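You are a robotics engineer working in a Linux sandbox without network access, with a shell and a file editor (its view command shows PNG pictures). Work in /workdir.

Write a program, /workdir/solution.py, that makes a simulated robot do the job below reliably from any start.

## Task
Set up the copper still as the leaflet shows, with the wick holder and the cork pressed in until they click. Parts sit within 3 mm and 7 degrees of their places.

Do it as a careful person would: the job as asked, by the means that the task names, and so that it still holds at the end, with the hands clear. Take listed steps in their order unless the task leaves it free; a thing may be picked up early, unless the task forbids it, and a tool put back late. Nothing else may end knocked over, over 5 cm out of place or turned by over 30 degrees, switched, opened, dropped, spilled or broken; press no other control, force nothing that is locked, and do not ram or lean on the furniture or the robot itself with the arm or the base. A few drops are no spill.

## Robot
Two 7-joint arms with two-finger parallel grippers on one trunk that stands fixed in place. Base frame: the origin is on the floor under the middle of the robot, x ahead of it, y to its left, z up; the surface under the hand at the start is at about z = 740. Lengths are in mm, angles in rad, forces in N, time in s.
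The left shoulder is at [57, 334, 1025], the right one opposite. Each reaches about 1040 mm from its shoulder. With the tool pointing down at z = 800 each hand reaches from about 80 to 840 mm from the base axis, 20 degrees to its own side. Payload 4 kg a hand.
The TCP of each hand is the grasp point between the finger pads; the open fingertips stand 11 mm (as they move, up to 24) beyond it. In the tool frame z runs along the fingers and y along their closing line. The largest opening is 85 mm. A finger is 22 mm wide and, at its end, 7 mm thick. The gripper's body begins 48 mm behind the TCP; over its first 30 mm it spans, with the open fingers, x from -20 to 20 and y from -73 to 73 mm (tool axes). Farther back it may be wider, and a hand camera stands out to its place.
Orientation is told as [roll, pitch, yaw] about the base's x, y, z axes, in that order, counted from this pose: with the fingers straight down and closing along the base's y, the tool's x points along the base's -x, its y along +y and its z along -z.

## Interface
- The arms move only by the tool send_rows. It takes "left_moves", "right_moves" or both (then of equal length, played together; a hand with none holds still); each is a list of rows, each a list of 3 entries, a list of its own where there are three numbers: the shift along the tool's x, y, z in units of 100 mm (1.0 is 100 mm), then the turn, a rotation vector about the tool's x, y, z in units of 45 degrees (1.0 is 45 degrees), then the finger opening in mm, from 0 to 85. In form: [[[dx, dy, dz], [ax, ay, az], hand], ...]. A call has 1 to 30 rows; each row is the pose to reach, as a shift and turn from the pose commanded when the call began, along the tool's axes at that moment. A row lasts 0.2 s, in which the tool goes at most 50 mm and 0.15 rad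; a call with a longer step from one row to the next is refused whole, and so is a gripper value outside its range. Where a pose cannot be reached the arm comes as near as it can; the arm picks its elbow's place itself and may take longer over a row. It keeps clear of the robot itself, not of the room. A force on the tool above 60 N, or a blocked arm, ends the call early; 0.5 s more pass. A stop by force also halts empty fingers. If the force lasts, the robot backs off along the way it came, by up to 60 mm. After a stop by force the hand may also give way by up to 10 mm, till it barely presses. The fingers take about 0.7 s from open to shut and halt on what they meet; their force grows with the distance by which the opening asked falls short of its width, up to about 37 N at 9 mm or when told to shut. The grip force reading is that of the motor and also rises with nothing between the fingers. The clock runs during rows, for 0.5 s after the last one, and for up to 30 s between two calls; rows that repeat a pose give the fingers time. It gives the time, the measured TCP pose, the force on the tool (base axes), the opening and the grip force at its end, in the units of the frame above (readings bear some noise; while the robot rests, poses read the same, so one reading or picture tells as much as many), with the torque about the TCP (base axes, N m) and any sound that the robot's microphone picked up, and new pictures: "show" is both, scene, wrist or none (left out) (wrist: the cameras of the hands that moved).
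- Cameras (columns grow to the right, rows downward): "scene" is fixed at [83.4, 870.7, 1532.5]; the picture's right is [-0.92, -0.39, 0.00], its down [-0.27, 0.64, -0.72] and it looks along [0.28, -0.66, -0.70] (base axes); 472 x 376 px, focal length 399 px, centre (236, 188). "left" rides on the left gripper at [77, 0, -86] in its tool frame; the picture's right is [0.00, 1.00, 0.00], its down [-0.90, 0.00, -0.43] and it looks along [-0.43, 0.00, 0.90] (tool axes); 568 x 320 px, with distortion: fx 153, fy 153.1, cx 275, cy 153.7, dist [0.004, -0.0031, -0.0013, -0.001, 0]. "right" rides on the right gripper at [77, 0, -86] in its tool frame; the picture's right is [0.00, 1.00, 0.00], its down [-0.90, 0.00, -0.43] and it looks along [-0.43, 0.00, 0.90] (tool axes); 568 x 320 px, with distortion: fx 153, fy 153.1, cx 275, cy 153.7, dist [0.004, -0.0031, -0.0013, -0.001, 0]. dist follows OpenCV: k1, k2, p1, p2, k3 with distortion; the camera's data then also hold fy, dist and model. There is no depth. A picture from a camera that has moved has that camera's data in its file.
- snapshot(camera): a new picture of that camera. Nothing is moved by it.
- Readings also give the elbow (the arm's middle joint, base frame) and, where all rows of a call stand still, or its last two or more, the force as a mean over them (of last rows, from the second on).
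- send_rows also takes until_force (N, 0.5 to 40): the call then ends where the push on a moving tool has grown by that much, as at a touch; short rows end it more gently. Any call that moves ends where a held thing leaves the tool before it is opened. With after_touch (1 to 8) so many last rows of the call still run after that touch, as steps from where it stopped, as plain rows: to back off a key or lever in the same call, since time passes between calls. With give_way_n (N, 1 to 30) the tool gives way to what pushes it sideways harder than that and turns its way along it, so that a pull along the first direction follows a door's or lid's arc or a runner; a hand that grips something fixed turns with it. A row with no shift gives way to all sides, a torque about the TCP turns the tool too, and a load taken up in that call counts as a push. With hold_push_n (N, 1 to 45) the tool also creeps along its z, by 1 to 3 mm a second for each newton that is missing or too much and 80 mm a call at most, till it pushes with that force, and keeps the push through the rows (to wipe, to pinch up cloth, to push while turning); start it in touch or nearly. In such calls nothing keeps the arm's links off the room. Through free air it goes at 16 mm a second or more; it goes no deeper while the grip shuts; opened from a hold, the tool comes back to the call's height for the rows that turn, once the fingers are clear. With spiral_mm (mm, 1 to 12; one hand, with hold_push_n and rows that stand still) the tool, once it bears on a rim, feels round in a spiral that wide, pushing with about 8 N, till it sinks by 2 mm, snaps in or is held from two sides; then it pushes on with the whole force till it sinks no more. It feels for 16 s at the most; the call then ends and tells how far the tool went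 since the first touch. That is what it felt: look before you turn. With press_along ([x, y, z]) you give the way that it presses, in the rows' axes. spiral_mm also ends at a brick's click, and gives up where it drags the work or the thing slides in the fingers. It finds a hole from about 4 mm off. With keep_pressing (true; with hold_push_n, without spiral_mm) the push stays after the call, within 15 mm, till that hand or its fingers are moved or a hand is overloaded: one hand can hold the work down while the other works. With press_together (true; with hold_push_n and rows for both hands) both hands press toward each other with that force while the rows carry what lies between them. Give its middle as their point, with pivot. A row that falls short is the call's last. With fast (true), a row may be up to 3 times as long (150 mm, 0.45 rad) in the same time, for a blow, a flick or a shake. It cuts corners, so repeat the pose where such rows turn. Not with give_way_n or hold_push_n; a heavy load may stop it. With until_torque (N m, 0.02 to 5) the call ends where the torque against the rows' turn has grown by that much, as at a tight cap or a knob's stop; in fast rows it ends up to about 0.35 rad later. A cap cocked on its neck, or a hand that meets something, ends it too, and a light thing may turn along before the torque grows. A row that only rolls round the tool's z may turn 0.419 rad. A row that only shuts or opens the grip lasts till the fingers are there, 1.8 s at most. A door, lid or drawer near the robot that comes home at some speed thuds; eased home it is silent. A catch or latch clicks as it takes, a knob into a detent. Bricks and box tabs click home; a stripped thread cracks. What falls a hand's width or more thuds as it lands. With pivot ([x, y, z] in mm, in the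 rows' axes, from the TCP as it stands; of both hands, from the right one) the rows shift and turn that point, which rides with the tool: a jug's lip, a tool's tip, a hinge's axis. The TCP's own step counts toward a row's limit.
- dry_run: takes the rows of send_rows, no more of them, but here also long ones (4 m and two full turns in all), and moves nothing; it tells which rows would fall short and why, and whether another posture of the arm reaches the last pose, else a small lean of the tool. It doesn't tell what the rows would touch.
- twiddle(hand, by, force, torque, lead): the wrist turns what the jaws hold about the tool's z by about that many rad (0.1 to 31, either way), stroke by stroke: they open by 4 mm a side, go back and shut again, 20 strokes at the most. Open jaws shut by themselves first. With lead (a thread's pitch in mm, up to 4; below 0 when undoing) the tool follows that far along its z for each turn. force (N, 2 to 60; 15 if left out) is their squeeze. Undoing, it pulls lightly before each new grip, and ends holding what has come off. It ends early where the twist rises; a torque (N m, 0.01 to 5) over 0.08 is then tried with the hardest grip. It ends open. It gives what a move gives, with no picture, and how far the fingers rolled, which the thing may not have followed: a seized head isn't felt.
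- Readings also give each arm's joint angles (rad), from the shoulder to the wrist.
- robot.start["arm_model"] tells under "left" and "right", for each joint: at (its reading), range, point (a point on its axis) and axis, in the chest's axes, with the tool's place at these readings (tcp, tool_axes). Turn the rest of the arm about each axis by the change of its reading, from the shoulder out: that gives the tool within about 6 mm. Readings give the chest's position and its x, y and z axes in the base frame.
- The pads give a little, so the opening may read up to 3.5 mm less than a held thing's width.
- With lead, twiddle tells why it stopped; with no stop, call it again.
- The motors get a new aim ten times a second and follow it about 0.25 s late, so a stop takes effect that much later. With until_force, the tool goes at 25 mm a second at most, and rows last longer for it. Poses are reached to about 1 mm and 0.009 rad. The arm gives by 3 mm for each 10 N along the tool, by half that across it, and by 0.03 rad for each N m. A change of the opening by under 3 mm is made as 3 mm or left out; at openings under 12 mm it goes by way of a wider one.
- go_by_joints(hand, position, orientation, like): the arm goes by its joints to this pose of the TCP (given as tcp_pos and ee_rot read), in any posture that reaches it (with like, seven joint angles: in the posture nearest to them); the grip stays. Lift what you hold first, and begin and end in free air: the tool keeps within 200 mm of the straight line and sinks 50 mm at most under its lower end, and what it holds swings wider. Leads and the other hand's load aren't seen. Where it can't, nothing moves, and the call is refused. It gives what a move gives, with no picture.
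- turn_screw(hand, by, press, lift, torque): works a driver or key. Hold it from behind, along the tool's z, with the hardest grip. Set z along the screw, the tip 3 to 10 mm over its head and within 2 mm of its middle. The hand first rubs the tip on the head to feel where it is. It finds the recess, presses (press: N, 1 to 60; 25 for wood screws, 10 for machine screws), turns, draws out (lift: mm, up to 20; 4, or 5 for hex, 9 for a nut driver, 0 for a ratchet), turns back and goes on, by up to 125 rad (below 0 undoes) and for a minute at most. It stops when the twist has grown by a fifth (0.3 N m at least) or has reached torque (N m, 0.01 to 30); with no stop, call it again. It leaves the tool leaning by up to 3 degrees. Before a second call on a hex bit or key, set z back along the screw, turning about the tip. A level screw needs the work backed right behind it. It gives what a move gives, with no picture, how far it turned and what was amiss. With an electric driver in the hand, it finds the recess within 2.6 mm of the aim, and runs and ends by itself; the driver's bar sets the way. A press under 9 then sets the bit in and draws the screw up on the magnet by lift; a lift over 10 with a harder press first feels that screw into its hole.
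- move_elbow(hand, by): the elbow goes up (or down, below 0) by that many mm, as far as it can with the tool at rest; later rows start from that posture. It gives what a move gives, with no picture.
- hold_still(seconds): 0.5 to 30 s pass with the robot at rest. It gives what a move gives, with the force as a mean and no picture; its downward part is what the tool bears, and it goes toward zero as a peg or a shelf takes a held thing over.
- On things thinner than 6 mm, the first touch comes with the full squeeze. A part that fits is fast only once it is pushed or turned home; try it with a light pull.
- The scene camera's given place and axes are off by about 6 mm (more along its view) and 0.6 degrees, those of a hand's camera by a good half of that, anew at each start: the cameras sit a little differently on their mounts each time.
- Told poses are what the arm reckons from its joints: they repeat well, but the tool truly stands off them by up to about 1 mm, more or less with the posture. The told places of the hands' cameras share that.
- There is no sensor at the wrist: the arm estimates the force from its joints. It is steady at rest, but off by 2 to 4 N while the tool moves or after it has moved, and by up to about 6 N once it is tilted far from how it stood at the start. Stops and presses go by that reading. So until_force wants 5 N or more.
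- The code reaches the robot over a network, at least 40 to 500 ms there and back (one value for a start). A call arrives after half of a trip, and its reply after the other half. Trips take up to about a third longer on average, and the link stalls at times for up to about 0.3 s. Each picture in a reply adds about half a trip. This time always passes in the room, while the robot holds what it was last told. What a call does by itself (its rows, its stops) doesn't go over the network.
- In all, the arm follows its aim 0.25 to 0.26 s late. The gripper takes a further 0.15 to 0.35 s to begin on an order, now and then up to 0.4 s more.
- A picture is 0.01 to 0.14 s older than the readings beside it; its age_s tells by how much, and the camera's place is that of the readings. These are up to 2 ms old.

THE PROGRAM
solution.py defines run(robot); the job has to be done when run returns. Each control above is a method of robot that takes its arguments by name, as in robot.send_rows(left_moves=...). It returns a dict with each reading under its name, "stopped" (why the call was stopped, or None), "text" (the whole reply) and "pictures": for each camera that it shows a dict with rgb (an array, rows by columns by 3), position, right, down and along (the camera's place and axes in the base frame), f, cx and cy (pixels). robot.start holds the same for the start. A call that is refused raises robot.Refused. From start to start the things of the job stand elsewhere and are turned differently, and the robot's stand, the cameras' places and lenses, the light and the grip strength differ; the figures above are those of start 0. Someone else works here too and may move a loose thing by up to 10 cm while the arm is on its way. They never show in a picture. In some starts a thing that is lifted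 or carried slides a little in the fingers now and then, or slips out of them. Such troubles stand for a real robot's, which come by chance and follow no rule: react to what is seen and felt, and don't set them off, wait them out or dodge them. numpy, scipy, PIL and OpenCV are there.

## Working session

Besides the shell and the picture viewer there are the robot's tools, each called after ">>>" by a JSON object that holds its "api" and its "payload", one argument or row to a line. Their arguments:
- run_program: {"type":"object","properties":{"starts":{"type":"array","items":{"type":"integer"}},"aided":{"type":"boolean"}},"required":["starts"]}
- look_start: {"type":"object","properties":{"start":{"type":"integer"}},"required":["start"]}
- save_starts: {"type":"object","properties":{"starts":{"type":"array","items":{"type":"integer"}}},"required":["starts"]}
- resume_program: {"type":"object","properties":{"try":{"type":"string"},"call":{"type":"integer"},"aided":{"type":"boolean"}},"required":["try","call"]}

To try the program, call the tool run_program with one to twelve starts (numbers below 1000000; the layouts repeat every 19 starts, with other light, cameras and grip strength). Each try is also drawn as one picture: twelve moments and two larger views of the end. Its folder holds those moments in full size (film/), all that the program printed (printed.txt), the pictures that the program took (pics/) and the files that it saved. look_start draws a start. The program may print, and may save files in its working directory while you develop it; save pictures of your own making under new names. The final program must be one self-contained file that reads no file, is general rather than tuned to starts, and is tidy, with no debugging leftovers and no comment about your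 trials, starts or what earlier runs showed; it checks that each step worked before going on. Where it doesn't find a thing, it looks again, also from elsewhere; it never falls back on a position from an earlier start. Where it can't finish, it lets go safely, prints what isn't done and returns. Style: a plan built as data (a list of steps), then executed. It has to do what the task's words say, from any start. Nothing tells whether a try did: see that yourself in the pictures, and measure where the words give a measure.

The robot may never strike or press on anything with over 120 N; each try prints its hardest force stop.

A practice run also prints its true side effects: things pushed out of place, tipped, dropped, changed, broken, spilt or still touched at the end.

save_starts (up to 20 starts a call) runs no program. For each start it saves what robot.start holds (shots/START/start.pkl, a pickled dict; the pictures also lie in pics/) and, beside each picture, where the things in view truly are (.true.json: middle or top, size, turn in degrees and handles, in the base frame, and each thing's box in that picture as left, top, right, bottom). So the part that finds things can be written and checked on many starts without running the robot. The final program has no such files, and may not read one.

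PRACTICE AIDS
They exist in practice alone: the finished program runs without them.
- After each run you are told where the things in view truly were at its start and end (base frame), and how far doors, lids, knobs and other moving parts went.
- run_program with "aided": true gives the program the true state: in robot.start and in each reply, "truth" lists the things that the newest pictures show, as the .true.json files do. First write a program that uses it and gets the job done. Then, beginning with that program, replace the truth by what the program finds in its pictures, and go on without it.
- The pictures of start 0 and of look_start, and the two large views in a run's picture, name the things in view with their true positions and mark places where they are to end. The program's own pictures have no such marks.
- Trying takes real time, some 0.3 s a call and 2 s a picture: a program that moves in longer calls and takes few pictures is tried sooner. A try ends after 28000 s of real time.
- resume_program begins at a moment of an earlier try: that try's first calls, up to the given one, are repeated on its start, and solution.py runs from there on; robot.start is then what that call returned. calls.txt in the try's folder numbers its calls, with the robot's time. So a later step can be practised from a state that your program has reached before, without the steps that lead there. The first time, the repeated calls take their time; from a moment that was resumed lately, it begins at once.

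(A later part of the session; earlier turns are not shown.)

View /workdir/v/m0.png

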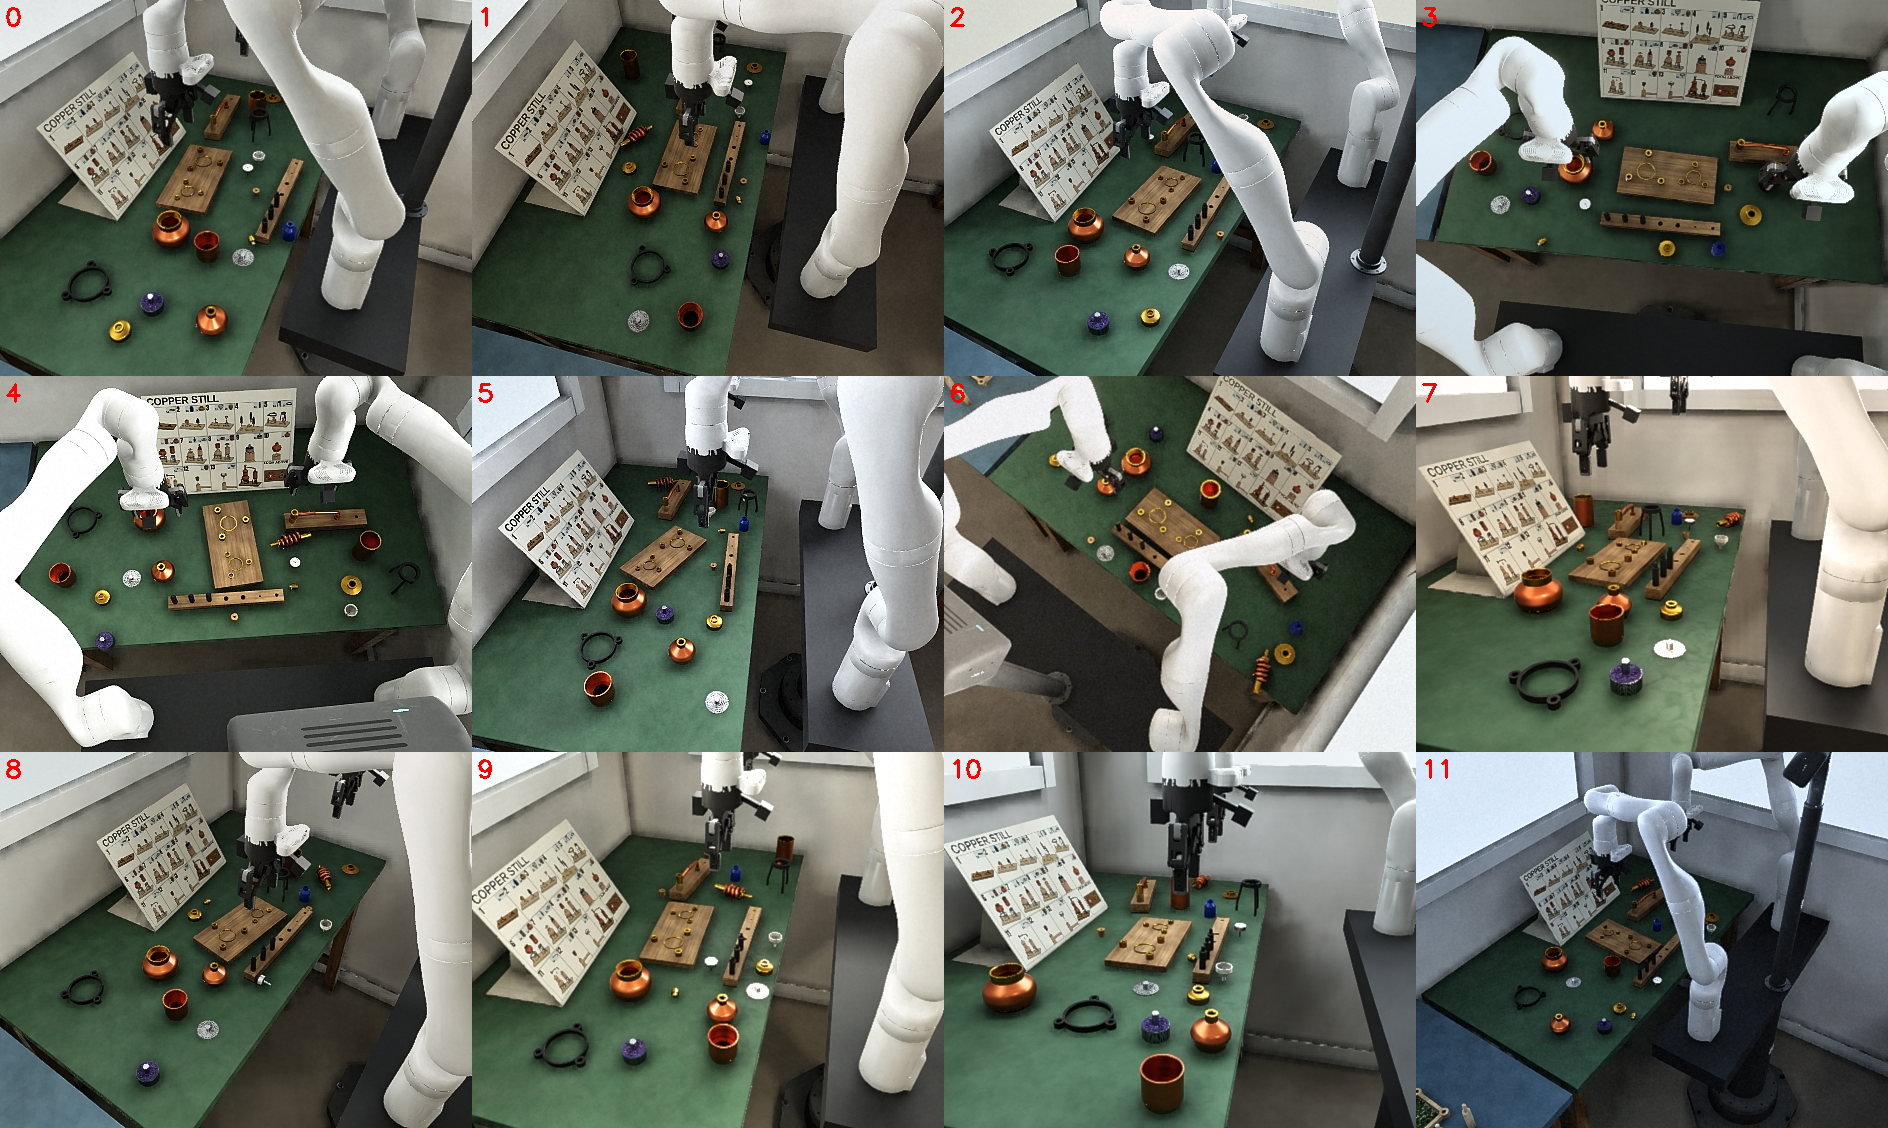

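View /workdir/v/m1.png

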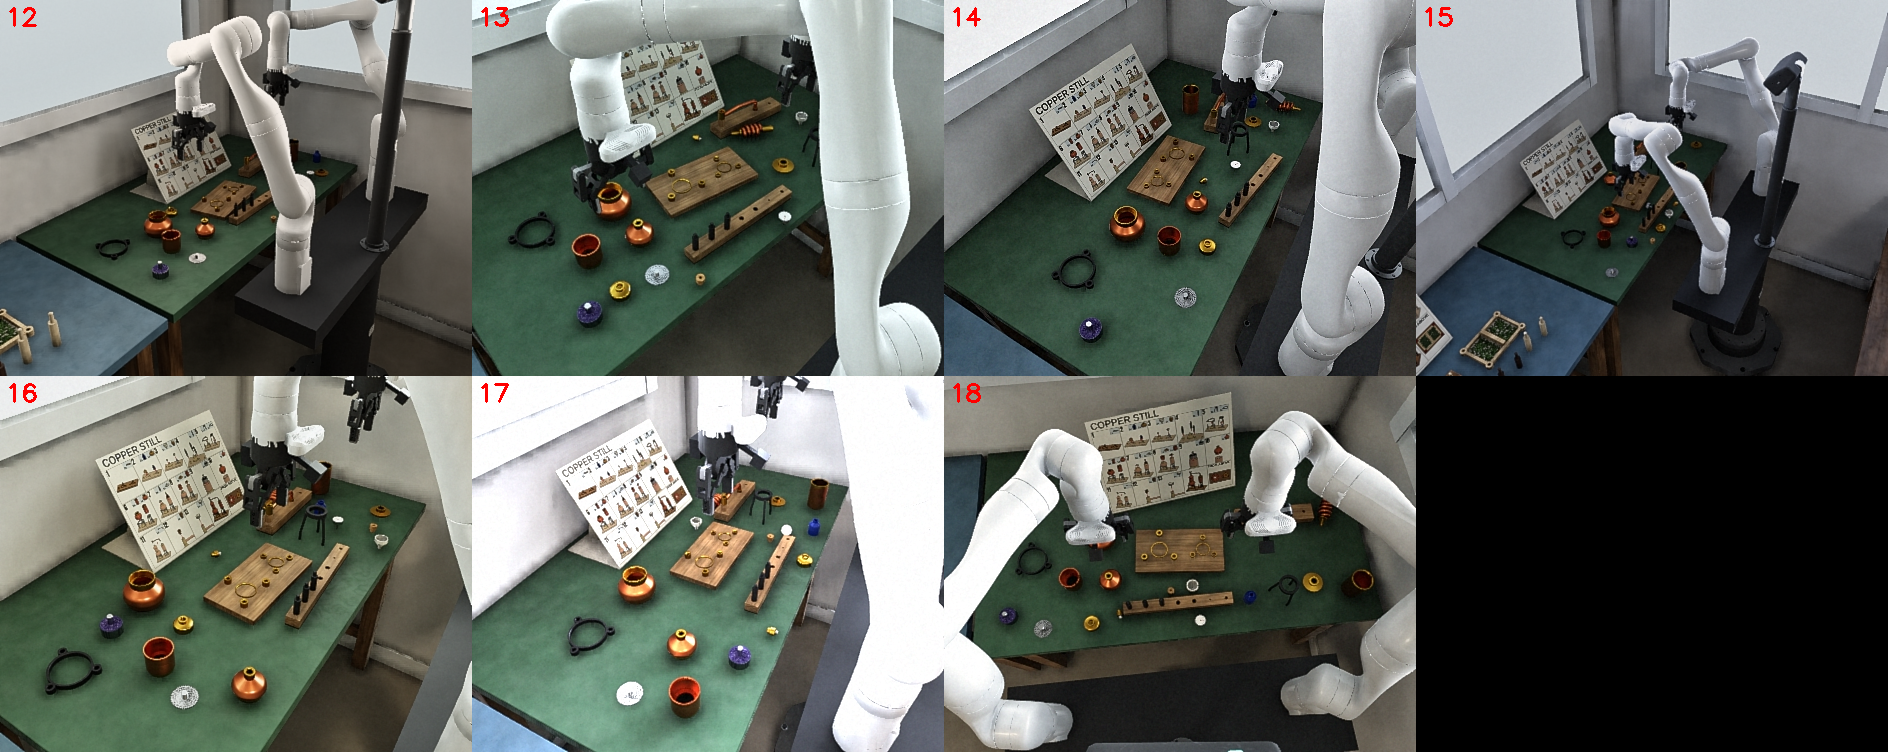

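```bash
cd /workdir; cat > tri.py <<'E'
import pickle,cv2,numpy as np
def ray(p,u,v):
    if 'dist' in p:
        K=np.array([[p['f'],0,p['cx']],[0,p['fy'],p['cy']],[0,0,1]])
        x,y=cv2.undistortPoints(np.array([[[u,v]]],float),K,np.array(p['dist'],float))[0,0]
    else: x,y=(u-p['cx'])/p['f'],(v-p['cy'])/p['f']
    d=np.array(p['along'])+x*np.array(p['right'])+y*np.array(p['down'])
    return np.array(p['position']),d/np.linalg.norm(d)
def tri(rays):
    A=np.zeros((3,3));b=np.zeros(3)
    for o,d in rays:
        M=np.eye(3)-np.outer(d,d);A+=M;b+=M@o
    x=np.linalg.solve(A,b)
    return x,[np.linalg.norm(np.cross(x-o,d)) for o,d in rays]
def onz(r,z):
    o,d=r; return o+d*(z-o[2])/d[2]
if __name__=='__main__':
    s=pickle.load(open('shots/0/start.pkl','rb'))['pictures']
    print(onz(ray(s['scene'],353/3,661/3),740),onz(ray(s['scene'],560/3,398/3),740))
    print(onz(ray(s['right'],1235/3,535/3),740),onz(ray(s['right'],843/3,546/3),740))
    print(tri([ray(s['scene'],398/3,155/3),ray(s['right'],857/3,925/3)]))
E
python3 tri.py; python3 - <<'E'
import json,glob,collections
for i in range(19):
    d={}
    for c in ['scene','left','right']:
        for t in json.load(open(f'/workdir/shots/{i}/pics/000_{c}.true.json'))['things']:
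            d[(t['name'],tuple(t['centre']))]=t
    print(i,'; '.join(f"{t['name'].split()[-1]} {int(t['centre'][0])},{int(t['centre'][1])},y{int(t['yaw'])}"+(f",T{t['tilt']}" if t['tilt'] else '') for t in d.values()))
E
```

```text
[637.63864522 351.32848467 740.        ] [650.36279368 -61.51491181 740.        ]
[664.68049664 356.27028018 740.        ] [678.90233693 -75.57943809 740.        ]
(array([815.01151418, -69.79562443, 998.11405658]), [np.float64(9.078575382929273), np.float64(9.078575382929106)])
0 board 531,116,y97; lamp 465,602,y108; leg 274,250,y-90; leg 275,203,y-90; leg 275,156,y-90; ring 605,539,y-30; boiler 491,336,y95; plate 300,328,y86; column 383,351,y27; basket 434,524,y78; dome 296,514,y-18; flask 217,224,y-180; funnel 389,-20,y124; tripod 440,-145,y-7; can 479,-247,y-6; coil 262,-265,y99,T90
1 board 499,20,y-90; lamp 658,111,y66; leg 358,154,y-90; leg 358,107,y-90; leg 358,60,y-90; ring 493,398,y95; boiler 567,227,y93; plate 481,537,y122; column 357,504,y-104; basket 319,338,y-12; dome 355,234,y-71; flask 267,-104,y-19; funnel 369,-192,y66; tripod 509,-483,y175; can 796,-300,y-162; coil 675,-11,y146,T90
2 board 533,38,y-92; lamp 345,409,y-180; leg 370,158,y-87; leg 372,111,y-87; leg 375,64,y-87; ring 754,404,y161; boiler 638,248,y-92; plate 354,253,y168; column 601,371,y-137; basket 437,480,y98; dome 461,276,y5; flask 445,-173,y87; funnel 475,-456,y4; tripod 531,-185,y-56; can 515,-343,y-52; coil 541,-393,y-20,T90
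3 board 545,61,y-92; lamp 337,46,y-24; leg 399,211,y-90; leg 399,164,y-90; leg 399,117,y-90; ring 669,514,y-89; boiler 535,319,y-173; plate 416,516,y-47; column 521,576,y-34; basket 447,433,y73; dome 662,258,y80; flask 346,-89,y176; funnel 521,-295,y-177; tripod 802,-252,y-82; can 549,-222,y-173; coil 612,-382,y88,T90
4 board 530,55,y-175; lamp 386,428,y116; leg 355,223,y-90; leg 355,176,y-90; leg 356,129,y-90; ring 646,512,y-45; boiler 625,296,y-107; plate 441,350,y-173; column 451,535,y-31; basket 261,413,y139; dome 449,257,y-89; flask 737,-193,y130; funnel 298,-257,y98; tripod 372,-411,y54; can 477,-326,y-92; coil 525,-118,y12,T90
5 board 604,-42,y64; lamp 404,198,y-29; leg 381,129,y-87; leg 383,82,y-87; leg 386,35,y-87; ring 681,331,y4; boiler 646,179,y-87; plate 363,411,y-163; column 622,440,y-3; basket 539,198,y-12; dome 467,306,y141; flask 369,-235,y-147; funnel 497,-288,y142; tripod 367,-322,y-2; can 472,-368,y156; coil 724,-464,y111,T90
6 board 524,35,y-92; lamp 479,480,y-22; leg 417,159,y-91; leg 416,112,y-91; leg 416,65,y-91; ring 665,468,y175; boiler 627,261,y-88; plate 336,151,y-115; column 346,18,y-81; basket 753,283,y70; dome 507,284,y-47; flask 500,-440,y-164; funnel 337,-69,y-172; tripod 383,-313,y-106; can 670,4,y97; coil 336,-431,y-71,T90
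7 board 518,4,y-96; lamp 345,227,y120; leg 394,154,y-96; leg 389,108,y-96; leg 384,61,y-96; ring 488,474,y-85; boiler 612,247,y-84; plate 323,342,y-136; column 435,336,y-87; basket 365,450,y-130; dome 451,251,y-84; flask 452,-350,y-165; funnel 293,-160,y-64; tripod 489,-205,y131; can 725,-262,y153; coil 284,-362,y149,T90
8 board 638,79,y-99; lamp 789,115,y154; leg 513,213,y-92; leg 511,166,y-92; leg 510,119,y-92; ring 838,501,y83; boiler 729,337,y169; plate 511,416,y-61; column 606,418,y-54; basket 548,583,y-116; dome 589,282,y-103; flask 547,-156,y52; funnel 427,-55,y23; tripod 634,-129,y-70; can 650,-252,y-78; coil 539,-282,y-141,T90
9 board 580,16,y-86; lamp 331,101,y-126; leg 399,161,y-90; leg 399,114,y-90; leg 399,67,y-90; ring 683,453,y-56; boiler 618,254,y96; plate 333,179,y-17; column 368,373,y84; basket 535,425,y-168; dome 394,278,y-2; flask 502,-328,y-111; funnel 322,-5,y47; tripod 352,-309,y25; can 365,-494,y-92; coil 484,-217,y75,T90
10 board 650,-80,y-90; lamp 492,143,y-107; leg 499,61,y-90; leg 499,14,y-90; leg 499,-33,y-90; ring 672,241,y-168; boiler 834,234,y-143; plate 601,128,y-108; column 489,410,y9; basket 540,270,y91; dome 446,270,y-101; flask 547,-308,y5; funnel 456,53,y72; tripod 437,-381,y149; can 646,-359,y-94; coil 624,-569,y-15,T90
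11 board 529,114,y-4; lamp 329,407,y104; leg 345,266,y-88; leg 347,219,y-88; leg 349,172,y-88; ring 625,538,y13; boiler 656,356,y-11; plate 544,388,y-99; column 461,268,y-68; basket 321,499,y-159; dome 438,575,y-12; flask 467,-32,y87; funnel 276,-126,y122; tripod 423,-237,y-141; can 423,-117,y59; coil 683,-249,y163,T90
12 board 520,24,y-81; lamp 616,216,y135; leg 394,129,y-91; leg 393,82,y-91; leg 392,35,y-91; ring 608,498,y51; boiler 569,332,y177; plate 362,380,y92; column 462,386,y-158; basket 397,507,y-129; dome 427,259,y144; flask 413,-510,y-58; funnel 328,-187,y-25; tripod 463,-241,y-68; can 507,-451,y-8; coil 499,-313,y-172,T90
13 board 658,105,y-100; lamp 524,459,y-9; leg 489,277,y-93; leg 487,230,y-93; leg 485,184,y-93; ring 789,512,y104; boiler 734,335,y-115; plate 507,375,y156; column 641,460,y62; basket 518,536,y-112; dome 613,341,y-81; flask 523,-333,y81; funnel 645,-297,y1; tripod 512,-205,y152; can 603,-383,y-27; coil 704,-139,y-31,T90
14 board 589,-30,y93; lamp 355,173,y-121; leg 346,64,y-98; leg 340,17,y-98; leg 334,-29,y-98; ring 613,396,y-47; boiler 568,224,y-18; plate 339,322,y-69; column 442,218,y14; basket 482,494,y105; dome 443,63,y-28; flask 487,-479,y156; funnel 367,-372,y-176; tripod 444,-225,y-141; can 672,-337,y-157; coil 376,-505,y98,T90
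15 board 596,-42,y-84; lamp 375,139,y-167; leg 441,173,y-90; leg 441,126,y-90; leg 441,79,y-90; ring 700,361,y-90; boiler 602,201,y104; plate 440,453,y-111; column 551,328,y-20; basket 445,274,y43; dome 742,-49,y18; flask 755,-202,y61; funnel 377,49,y-60; tripod 577,-248,y150; can 447,-221,y75; coil 762,-563,y127,T90
16 board 580,88,y-92; lamp 640,312,y-20; leg 447,160,y-87; leg 449,113,y-87; leg 452,67,y-87; ring 757,527,y-115; boiler 769,292,y-97; plate 524,456,y-84; column 609,424,y37; basket 761,405,y-30; dome 431,379,y131; flask 596,-278,y97; funnel 389,-216,y142; tripod 558,-165,y-173; can 658,-412,y142; coil 741,-267,y-178,T90
17 board 528,-35,y-91; lamp 281,-113,y-161; leg 349,111,y-90; leg 349,64,y-90; leg 349,17,y-90; ring 655,359,y126; boiler 636,197,y60; plate 488,446,y-180; column 374,420,y177; basket 320,276,y20; dome 445,306,y-146; flask 296,-271,y-93; funnel 636,-132,y96; tripod 468,-277,y30; can 328,-430,y-172; coil 639,-279,y-10,T90
18 board 518,-51,y-95; lamp 317,225,y-99; leg 349,111,y-90; leg 349,64,y-90; leg 349,17,y-90; ring 527,409,y37; boiler 584,188,y141; plate 317,368,y-85; column 448,278,y128; basket 361,465,y65; dome 440,164,y-79; flask 346,-241,y166; funnel 396,-77,y170; tripod 347,-344,y101; can 346,-548,y145; coil 610,-527,y65,T90
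```

```bash
mkdir -p /workdir/dev; cd /workdir; cat > dev/base.py <<'E'
import numpy as np, cv2, pickle, os, time
from scipy.spatial.transform import Rotation as Rot
R0=np.diag([-1.,1.,-1.])
def Rrpy(r): return Rot.from_euler('xyz',r).as_matrix()@R0
def Rdown(yaw,pitch=0,roll=0): return Rrpy([roll,pitch,yaw])
class Arm:
    def __init__(s,bot,name):
        s.bot=bot;s.n=name;s.sync();s.g=85.
    def meas(s):
        r=s.bot.last
        return np.array(r[s.n+'_tcp_pos'],float),Rrpy(r[s.n+'_ee_rot'])
    def sync(s): s.p,s.R=s.meas()
    def rows(s,way,step=45,rstep=0.14):
        rows=[];p,R,g=s.p,s.R,s.g
        for w in way:
            p1=p if w[0] is None else np.array(w[0],float);R1=R if w[1] is None else w[1];g=g if w[2] is None else w[2]
            rv=Rot.from_matrix(R.T@R1).as_rotvec()
            n=max(1,int(np.ceil(max(np.linalg.norm(p1-p)/step,np.linalg.norm(rv)/rstep))))
            for i in range(1,n+1):
                rows.append((p+(p1-p)*i/n,R@Rot.from_rotvec(rv*i/n).as_matrix(),g))
            p,R=p1,R1
        return rows
    def enc(s,rows):
        return [[(s.R.T@(p-s.p)/100).tolist(),(Rot.from_matrix(s.R.T@R).as_rotvec()/(np.pi/4)).tolist(),float(g)] for p,R,g in rows]
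    def go(s,*way,step=45,rstep=0.14,show=None,**kw):
        way=[tuple(w)+(None,)*(3-len(w)) for w in way]
        rows=s.rows(way,step,rstep)
        for i in range(0,len(rows),20):
            ch=rows[i:i+20];k=dict(kw)
            if show and i+20>=len(rows): k['show']=show
            r=s.bot.call('send_rows',**{s.n+'_moves':s.enc(ch)},**k)
            s.g=ch[-1][2]
            if r['stopped'] or any(x in kw for x in('hold_push_n','give_way_n')):
                s.sync();return r
            s.p,s.R=ch[-1][0],ch[-1][1]
        return r
class Bot:
    def __init__(s,robot):
        s.robot=robot;s.last=robot.start;s.log=[]
        s.L=Arm(s,'left');s.R=Arm(s,'right')
    def call(s,name,**kw):
        r=getattr(s.robot,name)(**kw)
        if 'left_tcp_pos' in r: s.last=r
        s.log.append((name,kw,r))
        return r
    def save(s): pickle.dump([('start',{},s.robot.start)]+s.log,open('log.pkl','wb'))
E
cat > dev/e1.py <<'E'
def run(robot):
    b=Bot(robot);print(os.getcwd(),os.listdir('.'),os.path.exists('/workdir/dev'),os.cpu_count())
    try:
        A=b.L
        for y in (1.0,2.0,3.14):
            r=A.go(([500,250,1037],Rdown(y)))
            print(r['left_joint angles'],r['left_ee_rot'],r['stopped'])
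        print(r['text'])
        for y in (280,140,0):
            for z,x in((1000,640),(900,590)):
                r=A.go(([x,y,z],Rdown(np.pi,0.9),0 if False else 85),show='wrist')
                print(r['left_tcp_pos'],r['left_ee_rot'],r['left_joint angles'],r['stopped'],A.p)
                if y==280 and z==1000: b.R.go(([450,-400,1073],None))
        print(r['text'])
        print(robot.dry_run(left_moves=A.enc([(np.array([1200,0,900]),A.R,85)])))
    finally: b.save()
E
cat dev/base.py dev/e1.py > solution.py
```

```text
(no output)
```

>>> {"api": "run_program", "payload": {
  "starts": [0],
  "aided": true
}}

```text
start 0: the program ran to its end; ended at 22 s after 11 calls; force stops 0; side effects: none; picture: runs/002_start0/film.png
truly, at the start (base frame, mm): still board middle [531.0, 116.0, 756.0], turned 97.0 degrees; spirit lamp middle [465.0, 602.0, 753.0], turned 108.0 degrees; iron leg middle [274.0, 250.0, 786.0], turned -90.0 degrees; iron leg middle [275.0, 203.0, 786.0], turned -90.0 degrees; iron leg middle [275.0, 156.0, 786.0], turned -90.0 degrees; trivet ring middle [605.0, 539.0, 746.0], turned -30.0 degrees; copper boiler middle [491.0, 336.0, 774.0], turned 95.0 degrees; sieve plate middle [300.0, 328.0, 748.0], turned 86.0 degrees; copper column middle [383.0, 351.0, 768.0], turned 27.0 degrees; lavender basket middle [434.0, 524.0, 763.0], turned 78.0 degrees; onion dome middle [296.0, 514.0, 770.0], turned -18.0 degrees; blue flask middle [217.0, 224.0, 765.0], turned -180.0 degrees; small funnel middle [389.0, -20.0, 756.0], turned 124.0 degrees; cooler tripod middle [440.0, -145.0, 786.0], turned -7.0 degrees; cooler can middle [479.0, -247.0, 787.0], turned -6.0 degrees; cooling coil middle [262.0, -265.0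, 761.0], turned 99.0 degrees
truly, at the end (base frame, mm): still board middle [531.0, 116.0, 756.0], turned 97.0 degrees; spirit lamp middle [465.0, 602.0, 753.0], turned 108.0 degrees; iron leg middle [274.0, 250.0, 786.0], turned -90.0 degrees; iron leg middle [275.0, 203.0, 786.0], turned -90.0 degrees; iron leg middle [275.0, 156.0, 786.0], turned -90.0 degrees; trivet ring middle [605.0, 539.0, 746.0], turned -30.0 degrees; copper boiler middle [491.0, 336.0, 774.0], turned 95.0 degrees; sieve plate middle [300.0, 328.0, 748.0], turned 86.0 degrees; copper column middle [383.0, 351.0, 768.0], turned 27.0 degrees; lavender basket middle [434.0, 524.0, 763.0], turned 78.0 degrees; onion dome middle [296.0, 514.0, 770.0], turned -18.0 degrees; blue flask middle [217.0, 224.0, 765.0], turned -180.0 degrees; small funnel middle [389.0, -20.0, 756.0], turned 124.0 degrees; cooler tripod middle [440.0, -145.0, 786.0], turned -7.0 degrees; cooler can middle [479.0, -247.0, 787.0], turned -6.0 degrees; cooling coil middle [262.0, -265.0, 761.0], turned 99.0 degrees
0 mm and 0.0 rad; no clear posture reaches the last pose from here)', 'truth': [{'name': 'still board', 'centre': [531.0, 116.0, 756.0], 'size': [270.0, 140.0, 32.0], 'yaw': 97.0, 'tilt': 0, 'foot_top_z': [740.0, 772.0]}, {'name': 'spirit lamp', 'centre': [465.0, 602.0, 753.0], 'size': [44.0, 44.0, 27.0], 'yaw': 108.0, 'tilt': 0, 'foot_top_z': [740.0, 767.0]}, {'name': 'iron leg', 'centre': [274.0, 250.0, 786.0], 'size': [15.0, 15.0, 64.0], 'yaw': -90.0, 'tilt': 0, 'foot_top_z': [754.0, 818.0]}, {'name': 'iron leg', 'centre': [275.0, 203.0, 786.0], 'size': [15.0, 15.0, 64.0], 'yaw': -90.0, 'tilt': 0, 'foot_top_z': [754.0, 818.0]}, {'name': 'iron leg', 'centre': [275.0, 156.0, 786.0], 'size': [15.0, 15.0, 64.0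], 'yaw': -90.0, 'tilt': 0, 'foot_top_z': [754.0, 818.0]}, {'name': 'trivet ring', 'centre': [605.0, 539.0, 746.0], 'size': [109.0, 106.0, 12.0], 'yaw': -30.0, 'tilt': 0, 'foot_top_z': [740.0, 752.0], 'handles': [[627.0, 577.0, 746.0]]}, {'name': 'copper boiler', 'centre': [491.0, 336.0, 774.0], 'size': [98.0, 98.0, 69.0], 'yaw': 95.0, 'tilt': 0, 'foot_top_z': [740.0, 809.0], 'handles': [[491.0, 336.0, 801.0]]}, {'name': 'sieve plate', 'centre': [300.0, 328.0, 748.0], 'size': [52.0, 52.0, 17.0], 'yaw': 86.0, 'tilt': 0, 'foot_top_z': [740.0, 757.0]}, {'name': 'copper column', 'centre': [383.0, 351.0, 768.0], 'size': [58.0, 58.0, 56.0], 'yaw': 27.0, 'tilt': 0, 'foot_top_z': [740.0, 796.0]}, {'name': 'lavender basket', 'centre': [434.0, 524.0, 763.0], 'size': [48.0, 48.0, 46.0], 'yaw': 78.0, 'tilt': 0, 'foot_top_z': [740.0, 786.0]}, {'name': 'onion dome', 'centre': [296.0, 514.0, 770.0], 'size': [70.0, 70.0, 60.0], 'yaw': -18.0, 'tilt': 0, 'foot_top_z': [740.0, 800.0], 'handles': [[296.0, 514.0, 793.0]]}, {'name': 'blue flask', 'centre': [217.0, 224.0, 765.0], 'size': [34.0, 34.0, 50.0], 'yaw': -180.0, 'tilt': 0, 'foot_top_z': [740.0, 790.0]}, {'name': 'small funnel', 'centre': [389.0, -20.0, 756.0], 'size': [34.0, 34.0, 33.0], 'yaw': 124.0, 'tilt': 0, 'foot_top_z': [740.0, 773.0]}, {'name': 'cooler tripod', 'centre': [440.0, -145.0, 786.0], 'size': [75.0, 70.0, 92.0], 'yaw': -7.0, 'tilt': 0, 'foot_top_z': [740.0, 832.0], 'handles': [[439.0, -152.0, 826.0]]}, {'name': 'cooler can', 'centre': [479.0, -247.0, 787.0], 'size': [59.0, 59.0, 94.0], 'yaw': -6.0, 'tilt': 0, 'foot_top_z': [740.0, 834.0]}, {'name': 'cooling coil', 'centre': [262.0, -265.0, 761.0], 'size': [46.0, 46.0, 126.0], 'yaw': 99.0, 'tilt': 90, 'foot_top_z': [738.0, 784.0]}], 'pictures': {}}
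```

```bash
cd /workdir/runs/002_start0; ls -R . | head -60; cut -c1-700 printed.txt; cat calls.txt
```

```text
.:
calls.txt
film
film.png
log.pkl
pics
printed.txt
solution.py

./film:
00_0s.png
01_0s.png
02_7s.png
03_7s.png
04_7s.png
05_12s.png
06_12s.png
07_19s.png
08_19s.png
09_19s.png
10_22s.png
11_22s.png

./pics:
000_left.json
000_left.png
000_right.json
000_right.png
000_scene.json
000_scene.png
005_left.json
005_left.png
008_left.json
008_left.png
009_left.json
009_left.png
010_left.json
010_left.png
012_left.json
012_left.png
013_left.json
013_left.png
/workdir/runs/002_start0 ['.link', 'solution.py', 'printed.txt', 'pics'] True 2
[-0.347, 0.461, -0.82, 1.443, 0.337, 1.382, 1.655] [0.0, 0.0, 1.004] None
[-0.204, 0.401, -0.571, 1.452, 0.22, 1.351, 0.757] [-0.002, 0.0, 2.005] None
[-0.042, 0.365, -0.314, 1.456, 0.11, 1.34, -0.281] [0.003, -0.002, -3.138] None
t: 7.0
left_tcp_pos: [500.1, 250.2, 1037.4]
left_ee_rot: [0.003, -0.002, -3.138]
left_force: [0.3, 0.5, -2.0]
left_torque: [-0.08, 0.07, -0.2]
left_finger_gap: 85.1
left_grasp_force: 0.0
left_joint angles: [-0.042, 0.365, -0.314, 1.456, 0.11, 1.34, -0.281]
left_elbow: [208.2, 342.1, 1419.1]
right_tcp_pos: [449.6, -96.3, 1073.5]
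right_ee_rot: [0.0, -0.002, 0.002]
right_force: [0.2, -0.2, 0.2]
right_torque: [0.03, 0.03, -0.02]
right_finger_gap: 85.1
right_grasp_force: 0.0
right_joint angles: [0.225, 0.386, -0.48, 1.335, 0.176, 1.461, 2.449]
right_elbow: [213.1, -301.0, 1415.9]
left joints allow a turn about the tool's z of: [4.189, -2.967]
chest position: [-0.1, 0.1, 1024.7]
chest axes: [[1.0, 0.0, 0.0], [0.0, 1.0, 0.0], [0.0, 0.0, 1.0]]
[639.9, 280.5, 1000.0] [0.007, 0.902, -3.138] [0.698, 0.363, 0.719, 2.112, 0.714, -0.215, -0.899] None [ 640.  280. 1000.]
[589.9, 279.9, 900.5] [0.009, 0.903, -3.136] [0.826, 0.653, 0.92, 2.375, 0.475, -0.686, -0.801] None [590. 280. 900.]
[640.2, 141.0, 999.3] [0.0, 0.901, -3.14] [1.143, 0.508, 0.888, 1.972, 0.349, -0.005, -0.848] None [ 640.  140. 1000.]
[590.3, 139.4, 900.5] [0.002, 0.902, -3.138] [1.26, 0.75, 0.981, 2.206, 0.239, -0.349, -0.948] None [590. 140. 900.]
[640.2, -0.2, 1000.3] [-0.003, 0.899, -3.14] [1.33, 0.691, 0.902, 1.679, 0.194, 0.269, -0.932] None [ 640.    0. 1000.]
[590.2, 0.4, 900.1] [0.0, 0.904, -3.138] [1.466, 0.881, 0.977, 1.899, 0.108, 0.01, -1.058] None [590.   0. 900.]
t: 21.6
left_tcp_pos: [590.2, 0.4, 900.1]
left_ee_rot: [0.0, 0.904, -3.138]
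left_force: [1.6, -0.9, -1.0]
left_torque: [0.21, 0.14, 0.04]
left_finger_gap: 85.1
left_grasp_force: 0.1
left_joint angles: [1.466, 0.881, 0.977, 1.899, 0.108, 0.01, -1.058]
left_elbow: [101.9, 4.9, 1289.0]
right_tcp_pos: [448.9, -383.1, 1073.4]
right_ee_rot: [-0.019, -0.004, 0.014]
right_force: [-1.2, 29.0, -1.7]
right_torque: [-0.77, 0.06, -0.35]
right_finger_gap: 80.6
right_grasp_force: 0.1
right_joint angles: [-0.817, 0.314, -0.937, 1.531, 0.274, 1.422, 3.018]
right_elbow: [140.0, -427.2, 1427.1]
left joints allow a turn about the tool's z of: [6.283, -5.061]
chest position: [-0.0, 0.9, 1024.9]
chest axes: [[1.0, 0.0, 0.0], [0.0, 1.0, -0.001], [0.0, 0.001, 1.0]]
{'stopped': None, 'text': 'left hand would fall short: row 1 (row 1: joint 4 at its end (1 is at the shoulder); short by 244.0 mm and 0.0 rad; no clear posture reaches the last pose from here)', 'left hand would fall short': 'row 1 (row 1: joint 4 at its end (1 is at the shoulder); short by 244.0 mm and 0.0 rad; no clear posture reaches the last pose from here)', 'truth': [{'name': 'still board', 'centre': [531.0, 116.0, 756.0], 'size': [270.0, 140.0, 32.0], 'yaw': 97.0, 'tilt': 0, 'foot_top_z': [740.0, 772.0]}, {'name': 'spirit lamp', 'centre': [465.0, 602.0, 753.0], 'size': [44.0, 44.0, 27.0], 'yaw': 108.0, 'tilt': 0, 'foot_top_z': [740.0, 767.0]}, {'name': 'iron leg', 'centre': [274.0, 25
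1 2.2 s send_rows
2 4.5 s send_rows
3 7.0 s send_rows
4 9.8 s send_rows
5 12.3 s send_rows
6 14.3 s send_rows
7 16.6 s send_rows
8 18.7 s send_rows
9 20.3 s send_rows
10 21.6 s send_rows
11 21.8 s dry_run
```

View /workdir/runs/002_start0/film.png

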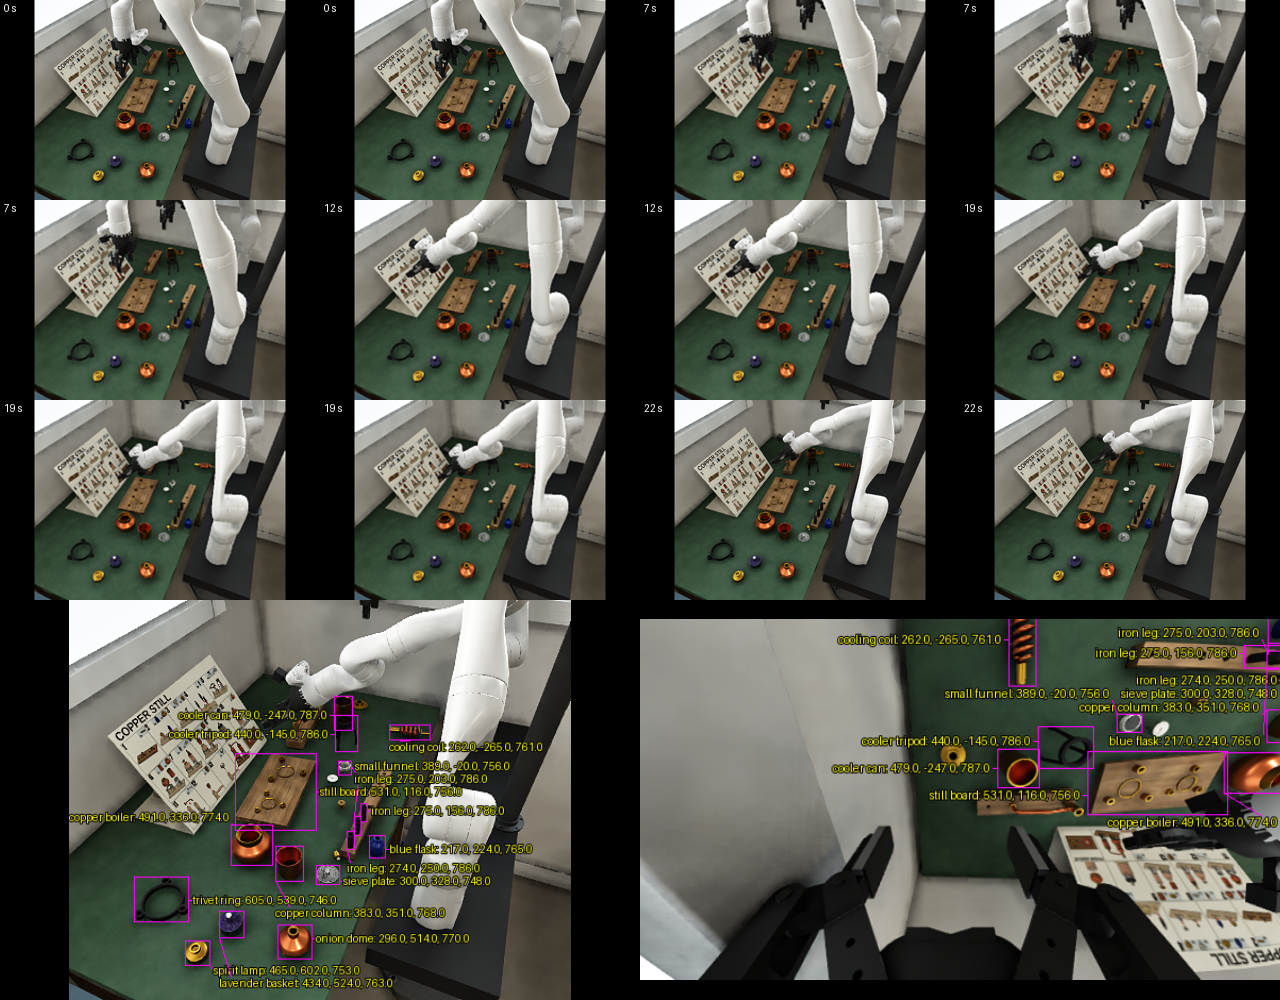

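```bash
cd /workdir; python3 - <<'E'
import cv2,numpy as np
ims=[cv2.imread(f'runs/002_start0/pics/{n:03d}_left.png') for n in (5,9,12,8,10,13)]
cv2.imwrite('v/a.png',np.vstack([np.hstack(ims[:3]),np.hstack(ims[3:])]))
E
```

```text
(no output)
```

View /workdir/v/a.png

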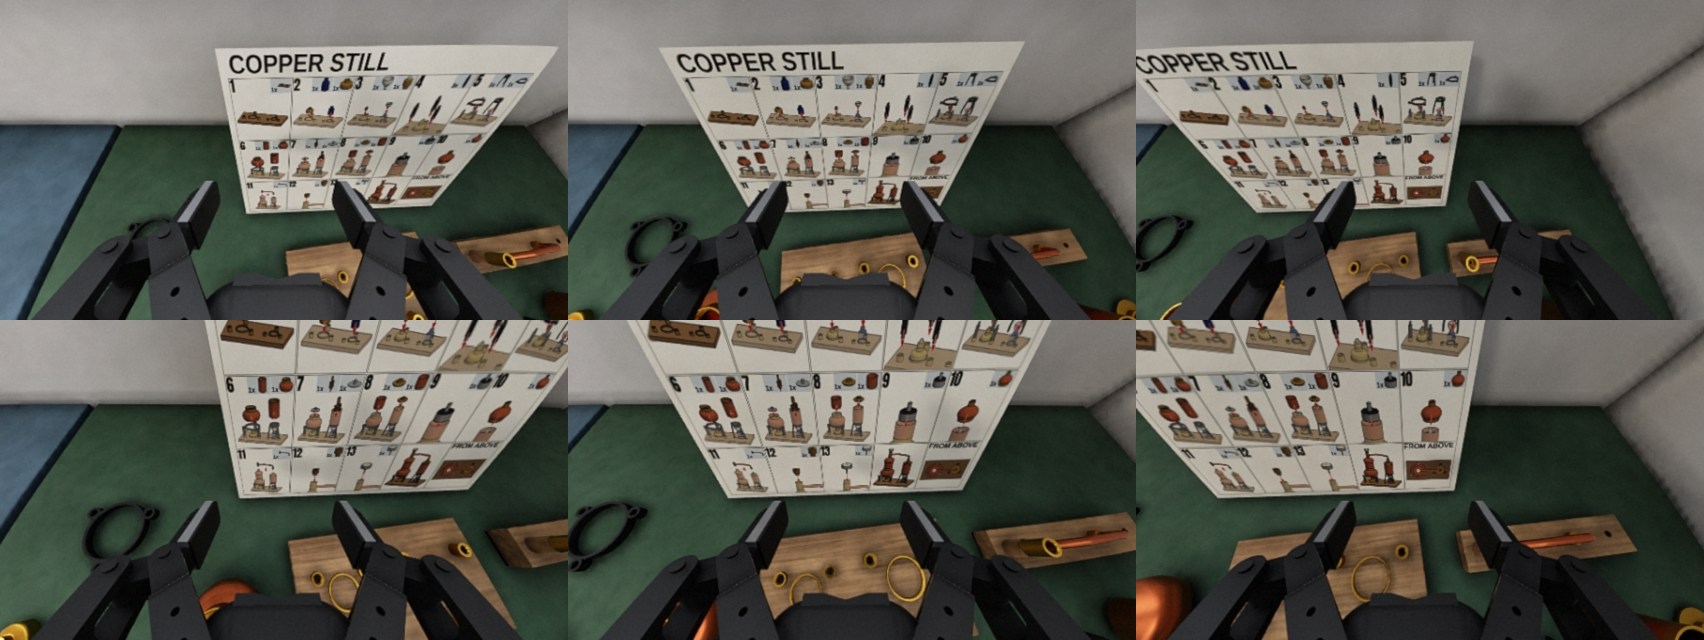

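```bash
cd /workdir; python3 - <<'E'
from tri import *
import json
P={n:json.load(open(f'runs/002_start0/pics/{n:03d}_left.json')) for n in (5,9,12,8,10,13)}
for a,b in [((5,215,48),(9,92,48)),((9,456,42),(12,337,41)),((8,240,177),(10,159,177)),((10,394,170),(13,319,171))]:
    print(tri([ray(P[a[0]],*a[1:]),ray(P[b[0]],*b[1:])]))
E
cat > dev/e2.py <<'E'
def run(robot):
    b=Bot(robot)
    try:
        A=b.L
        b.R.go(([400,-280,1100],None))
        for y in (1.0,2.0,3.14): A.go(([500,250,1037],Rdown(y)))
        A.go(([600,280,1000],Rdown(np.pi,0.9)))
        TL,TR,BL,BR=[np.array(v,float) for v in CORN]
        n=np.cross(BL-TL,TR-TL);n/=np.linalg.norm(n)
        R=Rdown(np.pi+0.03,0.85)
        for row,v in enumerate((0.33,0.61,0.88)):
            us=[0.12,0.31,0.5,0.69,0.88]
            for u in (us if row%2==0 else us[::-1]):
                q=TL+(TR-TL)*u+(BL-TL)*v
                cam=q+n*92
                p=cam-R@np.array([77,0,-86.])
                if p[2]<778: p=p+(TL-BL)/np.linalg.norm(TL-BL)*(778-p[2])/0.86
                r=A.go((p,R,85),show='wrist')
                print(p,(p-TL)@n,r['left_tcp_pos'],r['left_force'],r['stopped'])
    finally: b.save()
E
```

```text
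(array([ 802.3305192 ,  346.83688341, 1010.96567211]), [np.float64(0.3019142092900934), np.float64(0.3019142092902571)])
(array([ 817.55149555,  -72.64739475, 1010.42736488]), [np.float64(0.44680829355369833), np.float64(0.4468082935537992)])
(array([650.37348318, 338.69242047, 759.26218028]), [np.float64(0.12886907502161252), np.float64(0.12886907502156067)])
(array([667.43521373, -81.17206051, 747.23387364]), [np.float64(0.7229636207952671), np.float64(0.7229636207951236)])
```

```bash
cd /workdir; (cat dev/base.py; echo "CORN=[[802,347,1011],[817.5,-72.6,1010.4],[649,339,750],[665,-81,750]]"; cat dev/e2.py) > solution.py
```

```text
(no output)
```

>>> {"api": "run_program", "payload": {
  "starts": [0]
}}

```text
start 0: the program ran to its end; ended at 33 s after 20 calls; force stops 0; side effects: none; picture: runs/003_start0/film.png
truly, at the start (base frame, mm): still board middle [531.0, 116.0, 756.0], turned 97.0 degrees; spirit lamp middle [465.0, 602.0, 753.0], turned 108.0 degrees; iron leg middle [274.0, 250.0, 786.0], turned -90.0 degrees; iron leg middle [275.0, 203.0, 786.0], turned -90.0 degrees; iron leg middle [275.0, 156.0, 786.0], turned -90.0 degrees; trivet ring middle [605.0, 539.0, 746.0], turned -30.0 degrees; copper boiler middle [491.0, 336.0, 774.0], turned 95.0 degrees; sieve plate middle [300.0, 328.0, 748.0], turned 86.0 degrees; copper column middle [383.0, 351.0, 768.0], turned 27.0 degrees; lavender basket middle [434.0, 524.0, 763.0], turned 78.0 degrees; onion dome middle [296.0, 514.0, 770.0], turned -18.0 degrees; blue flask middle [217.0, 224.0, 765.0], turned -180.0 degrees; small funnel middle [389.0, -20.0, 756.0], turned 124.0 degrees; cooler tripod middle [440.0, -145.0, 786.0], turned -7.0 degrees; cooler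 can middle [479.0, -247.0, 787.0], turned -6.0 degrees; cooling coil middle [262.0, -265.0, 761.0], turned 99.0 degrees
truly, at the end (base frame, mm): still board middle [531.0, 116.0, 756.0], turned 97.0 degrees; spirit lamp middle [465.0, 602.0, 753.0], turned 108.0 degrees; iron leg middle [274.0, 250.0, 786.0], turned -90.0 degrees; iron leg middle [275.0, 203.0, 786.0], turned -90.0 degrees; iron leg middle [275.0, 156.0, 786.0], turned -90.0 degrees; trivet ring middle [605.0, 539.0, 746.0], turned -30.0 degrees; copper boiler middle [491.0, 336.0, 774.0], turned 95.0 degrees; sieve plate middle [300.0, 328.0, 748.0], turned 86.0 degrees; copper column middle [383.0, 351.0, 768.0], turned 27.0 degrees; lavender basket middle [434.0, 524.0, 763.0], turned 78.0 degrees; onion dome middle [296.0, 514.0, 770.0], turned -18.0 degrees; blue flask middle [217.0, 224.0, 765.0], turned -180.0 degrees; small funnel middle [389.0, -20.0, 756.0], turned 124.0 degrees; cooler tripod middle [440.0, -145.0, 786.0], turned -7.0 degrees; cooler can middle [479.0, -247.0, 787.0], turned -6.0 degrees; cooling coil middle [262.0, -265.0, 761.0], turned 99.0 degrees
[687.86915921 291.42626649 856.76069969] 22.092933293919174 [687.7, 291.8, 857.4] [0.1, -1.5, 0.4] None
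[690.81415921 211.70226649 856.64669969] 22.092933293919227 [691.0, 212.4, 857.9] [1.2, -3.0, -1.4] None
[693.75915921 131.97826649 856.53269969] 22.092933293919266 [694.0, 132.6, 856.2] [0.0, -2.6, -2.2] None
[696.70415921  52.25426649 856.41869969] 22.09293329391922 [697.0, 52.6, 856.6] [-0.3, -1.8, 0.6] None
[699.64915921 -27.46973351 856.30469969] 22.092933293919273 [700.1, -26.4, 856.1] [2.2, -0.6, -0.8] None
[656.80915921 -29.70973351 783.22469969] 22.0929332939192 [657.2, -30.3, 783.4] [0.7, -1.1, -0.7] None
[653.86415921  50.01426649 783.33869969] 22.09293329391916 [654.1, 49.7, 784.3] [-0.9, -1.2, -0.6] None
[650.91915921 129.73826649 783.45269969] 22.092933293919234 [651.6, 129.8, 784.0] [0.6, -3.4, -1.0] None
[647.97415921 209.46226649 783.56669969] 22.092933293919284 [647.5, 208.9, 784.1] [1.7, -3.2, 0.4] None
[645.02915921 289.18626649 783.68069969] 22.092933293919245 [644.9, 287.9, 783.7] [1.0, -3.4, -1.1] None
[641.80493063 289.01767937 778.18054506] 22.09293329391921 [642.3, 288.5, 778.1] [1.9, -1.4, 0.3] None
[644.81694444 209.29718336 778.18086274] 22.092933293919238 [645.6, 209.3, 778.4] [1.8, -0.9, -1.6] None
[647.82895826 129.57668735 778.18118042] 22.092933293919153 [648.3, 130.0, 778.5] [0.3, -2.1, -0.8] None
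[650.84097207  49.85619134 778.1814981 ] 22.092933293919124 [651.6, 50.5, 778.3] [1.6, -0.6, -1.3] None
[653.85298588 -29.86430467 778.18181578] 22.092933293919153 [654.6, -30.1, 778.0] [0.7, -2.4, -1.5] None
```

```bash
cd /workdir; cat > leaf.py <<'E'
from tri import *
log=pickle.load(open('runs/003_start0/log.pkl','rb'))
pics=[r['pictures']['left'] for n,k,r in log[1:] if r['pictures']]
TL,TR,BL=[np.array(v,float) for v in [[802,347,1011],[817.5,-72.6,1010.4],[649,339,750]]]
def proj(p,X):
    d=X-p['position'];z=d@p['along'];x=d@p['right']/z;y=d@p['down']/z
    k1,k2,p1,p2,_=p['dist'];r2=x*x+y*y;s=1+k1*r2+k2*r2*r2
    return p['cx']+p['f']*(x*s+2*p1*x*y+p2*(r2+2*x*x)),p['cy']+p['fy']*(y*s+p1*(r2+2*y*y)+2*p2*x*y)
i=0;rows=[]
for row,v in enumerate((0.31,0.59,0.86)):
    us=[0.12,0.31,0.5,0.69,0.88];ims={}
    for u in (us if row%2==0 else us[::-1]):
        U,V=np.meshgrid(np.linspace(u-.11,u+.11,560),np.linspace(v-.16,v+.16,580))
        X=TL+U[...,None]*(TR-TL)+V[...,None]*(BL-TL)
        a,b=proj(pics[i],X)
        im=cv2.remap(pics[i]['rgb'][...,::-1],a.astype('f4'),b.astype('f4'),cv2.INTER_CUBIC)
        ims[u]=np.clip(255*(im/200.)**0.8,0,255).astype('u1');i+=1
    rows+= [ims[u] for u in us]
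for k in range(3):
    s=rows[k*6:k*6+6]
    cv2.imwrite(f'v/leaf{k}.png',np.vstack([np.hstack(s[j:j+3]) for j in range(0,len(s),3)]))
E
python3 leaf.py
```

```text
(no output)
```

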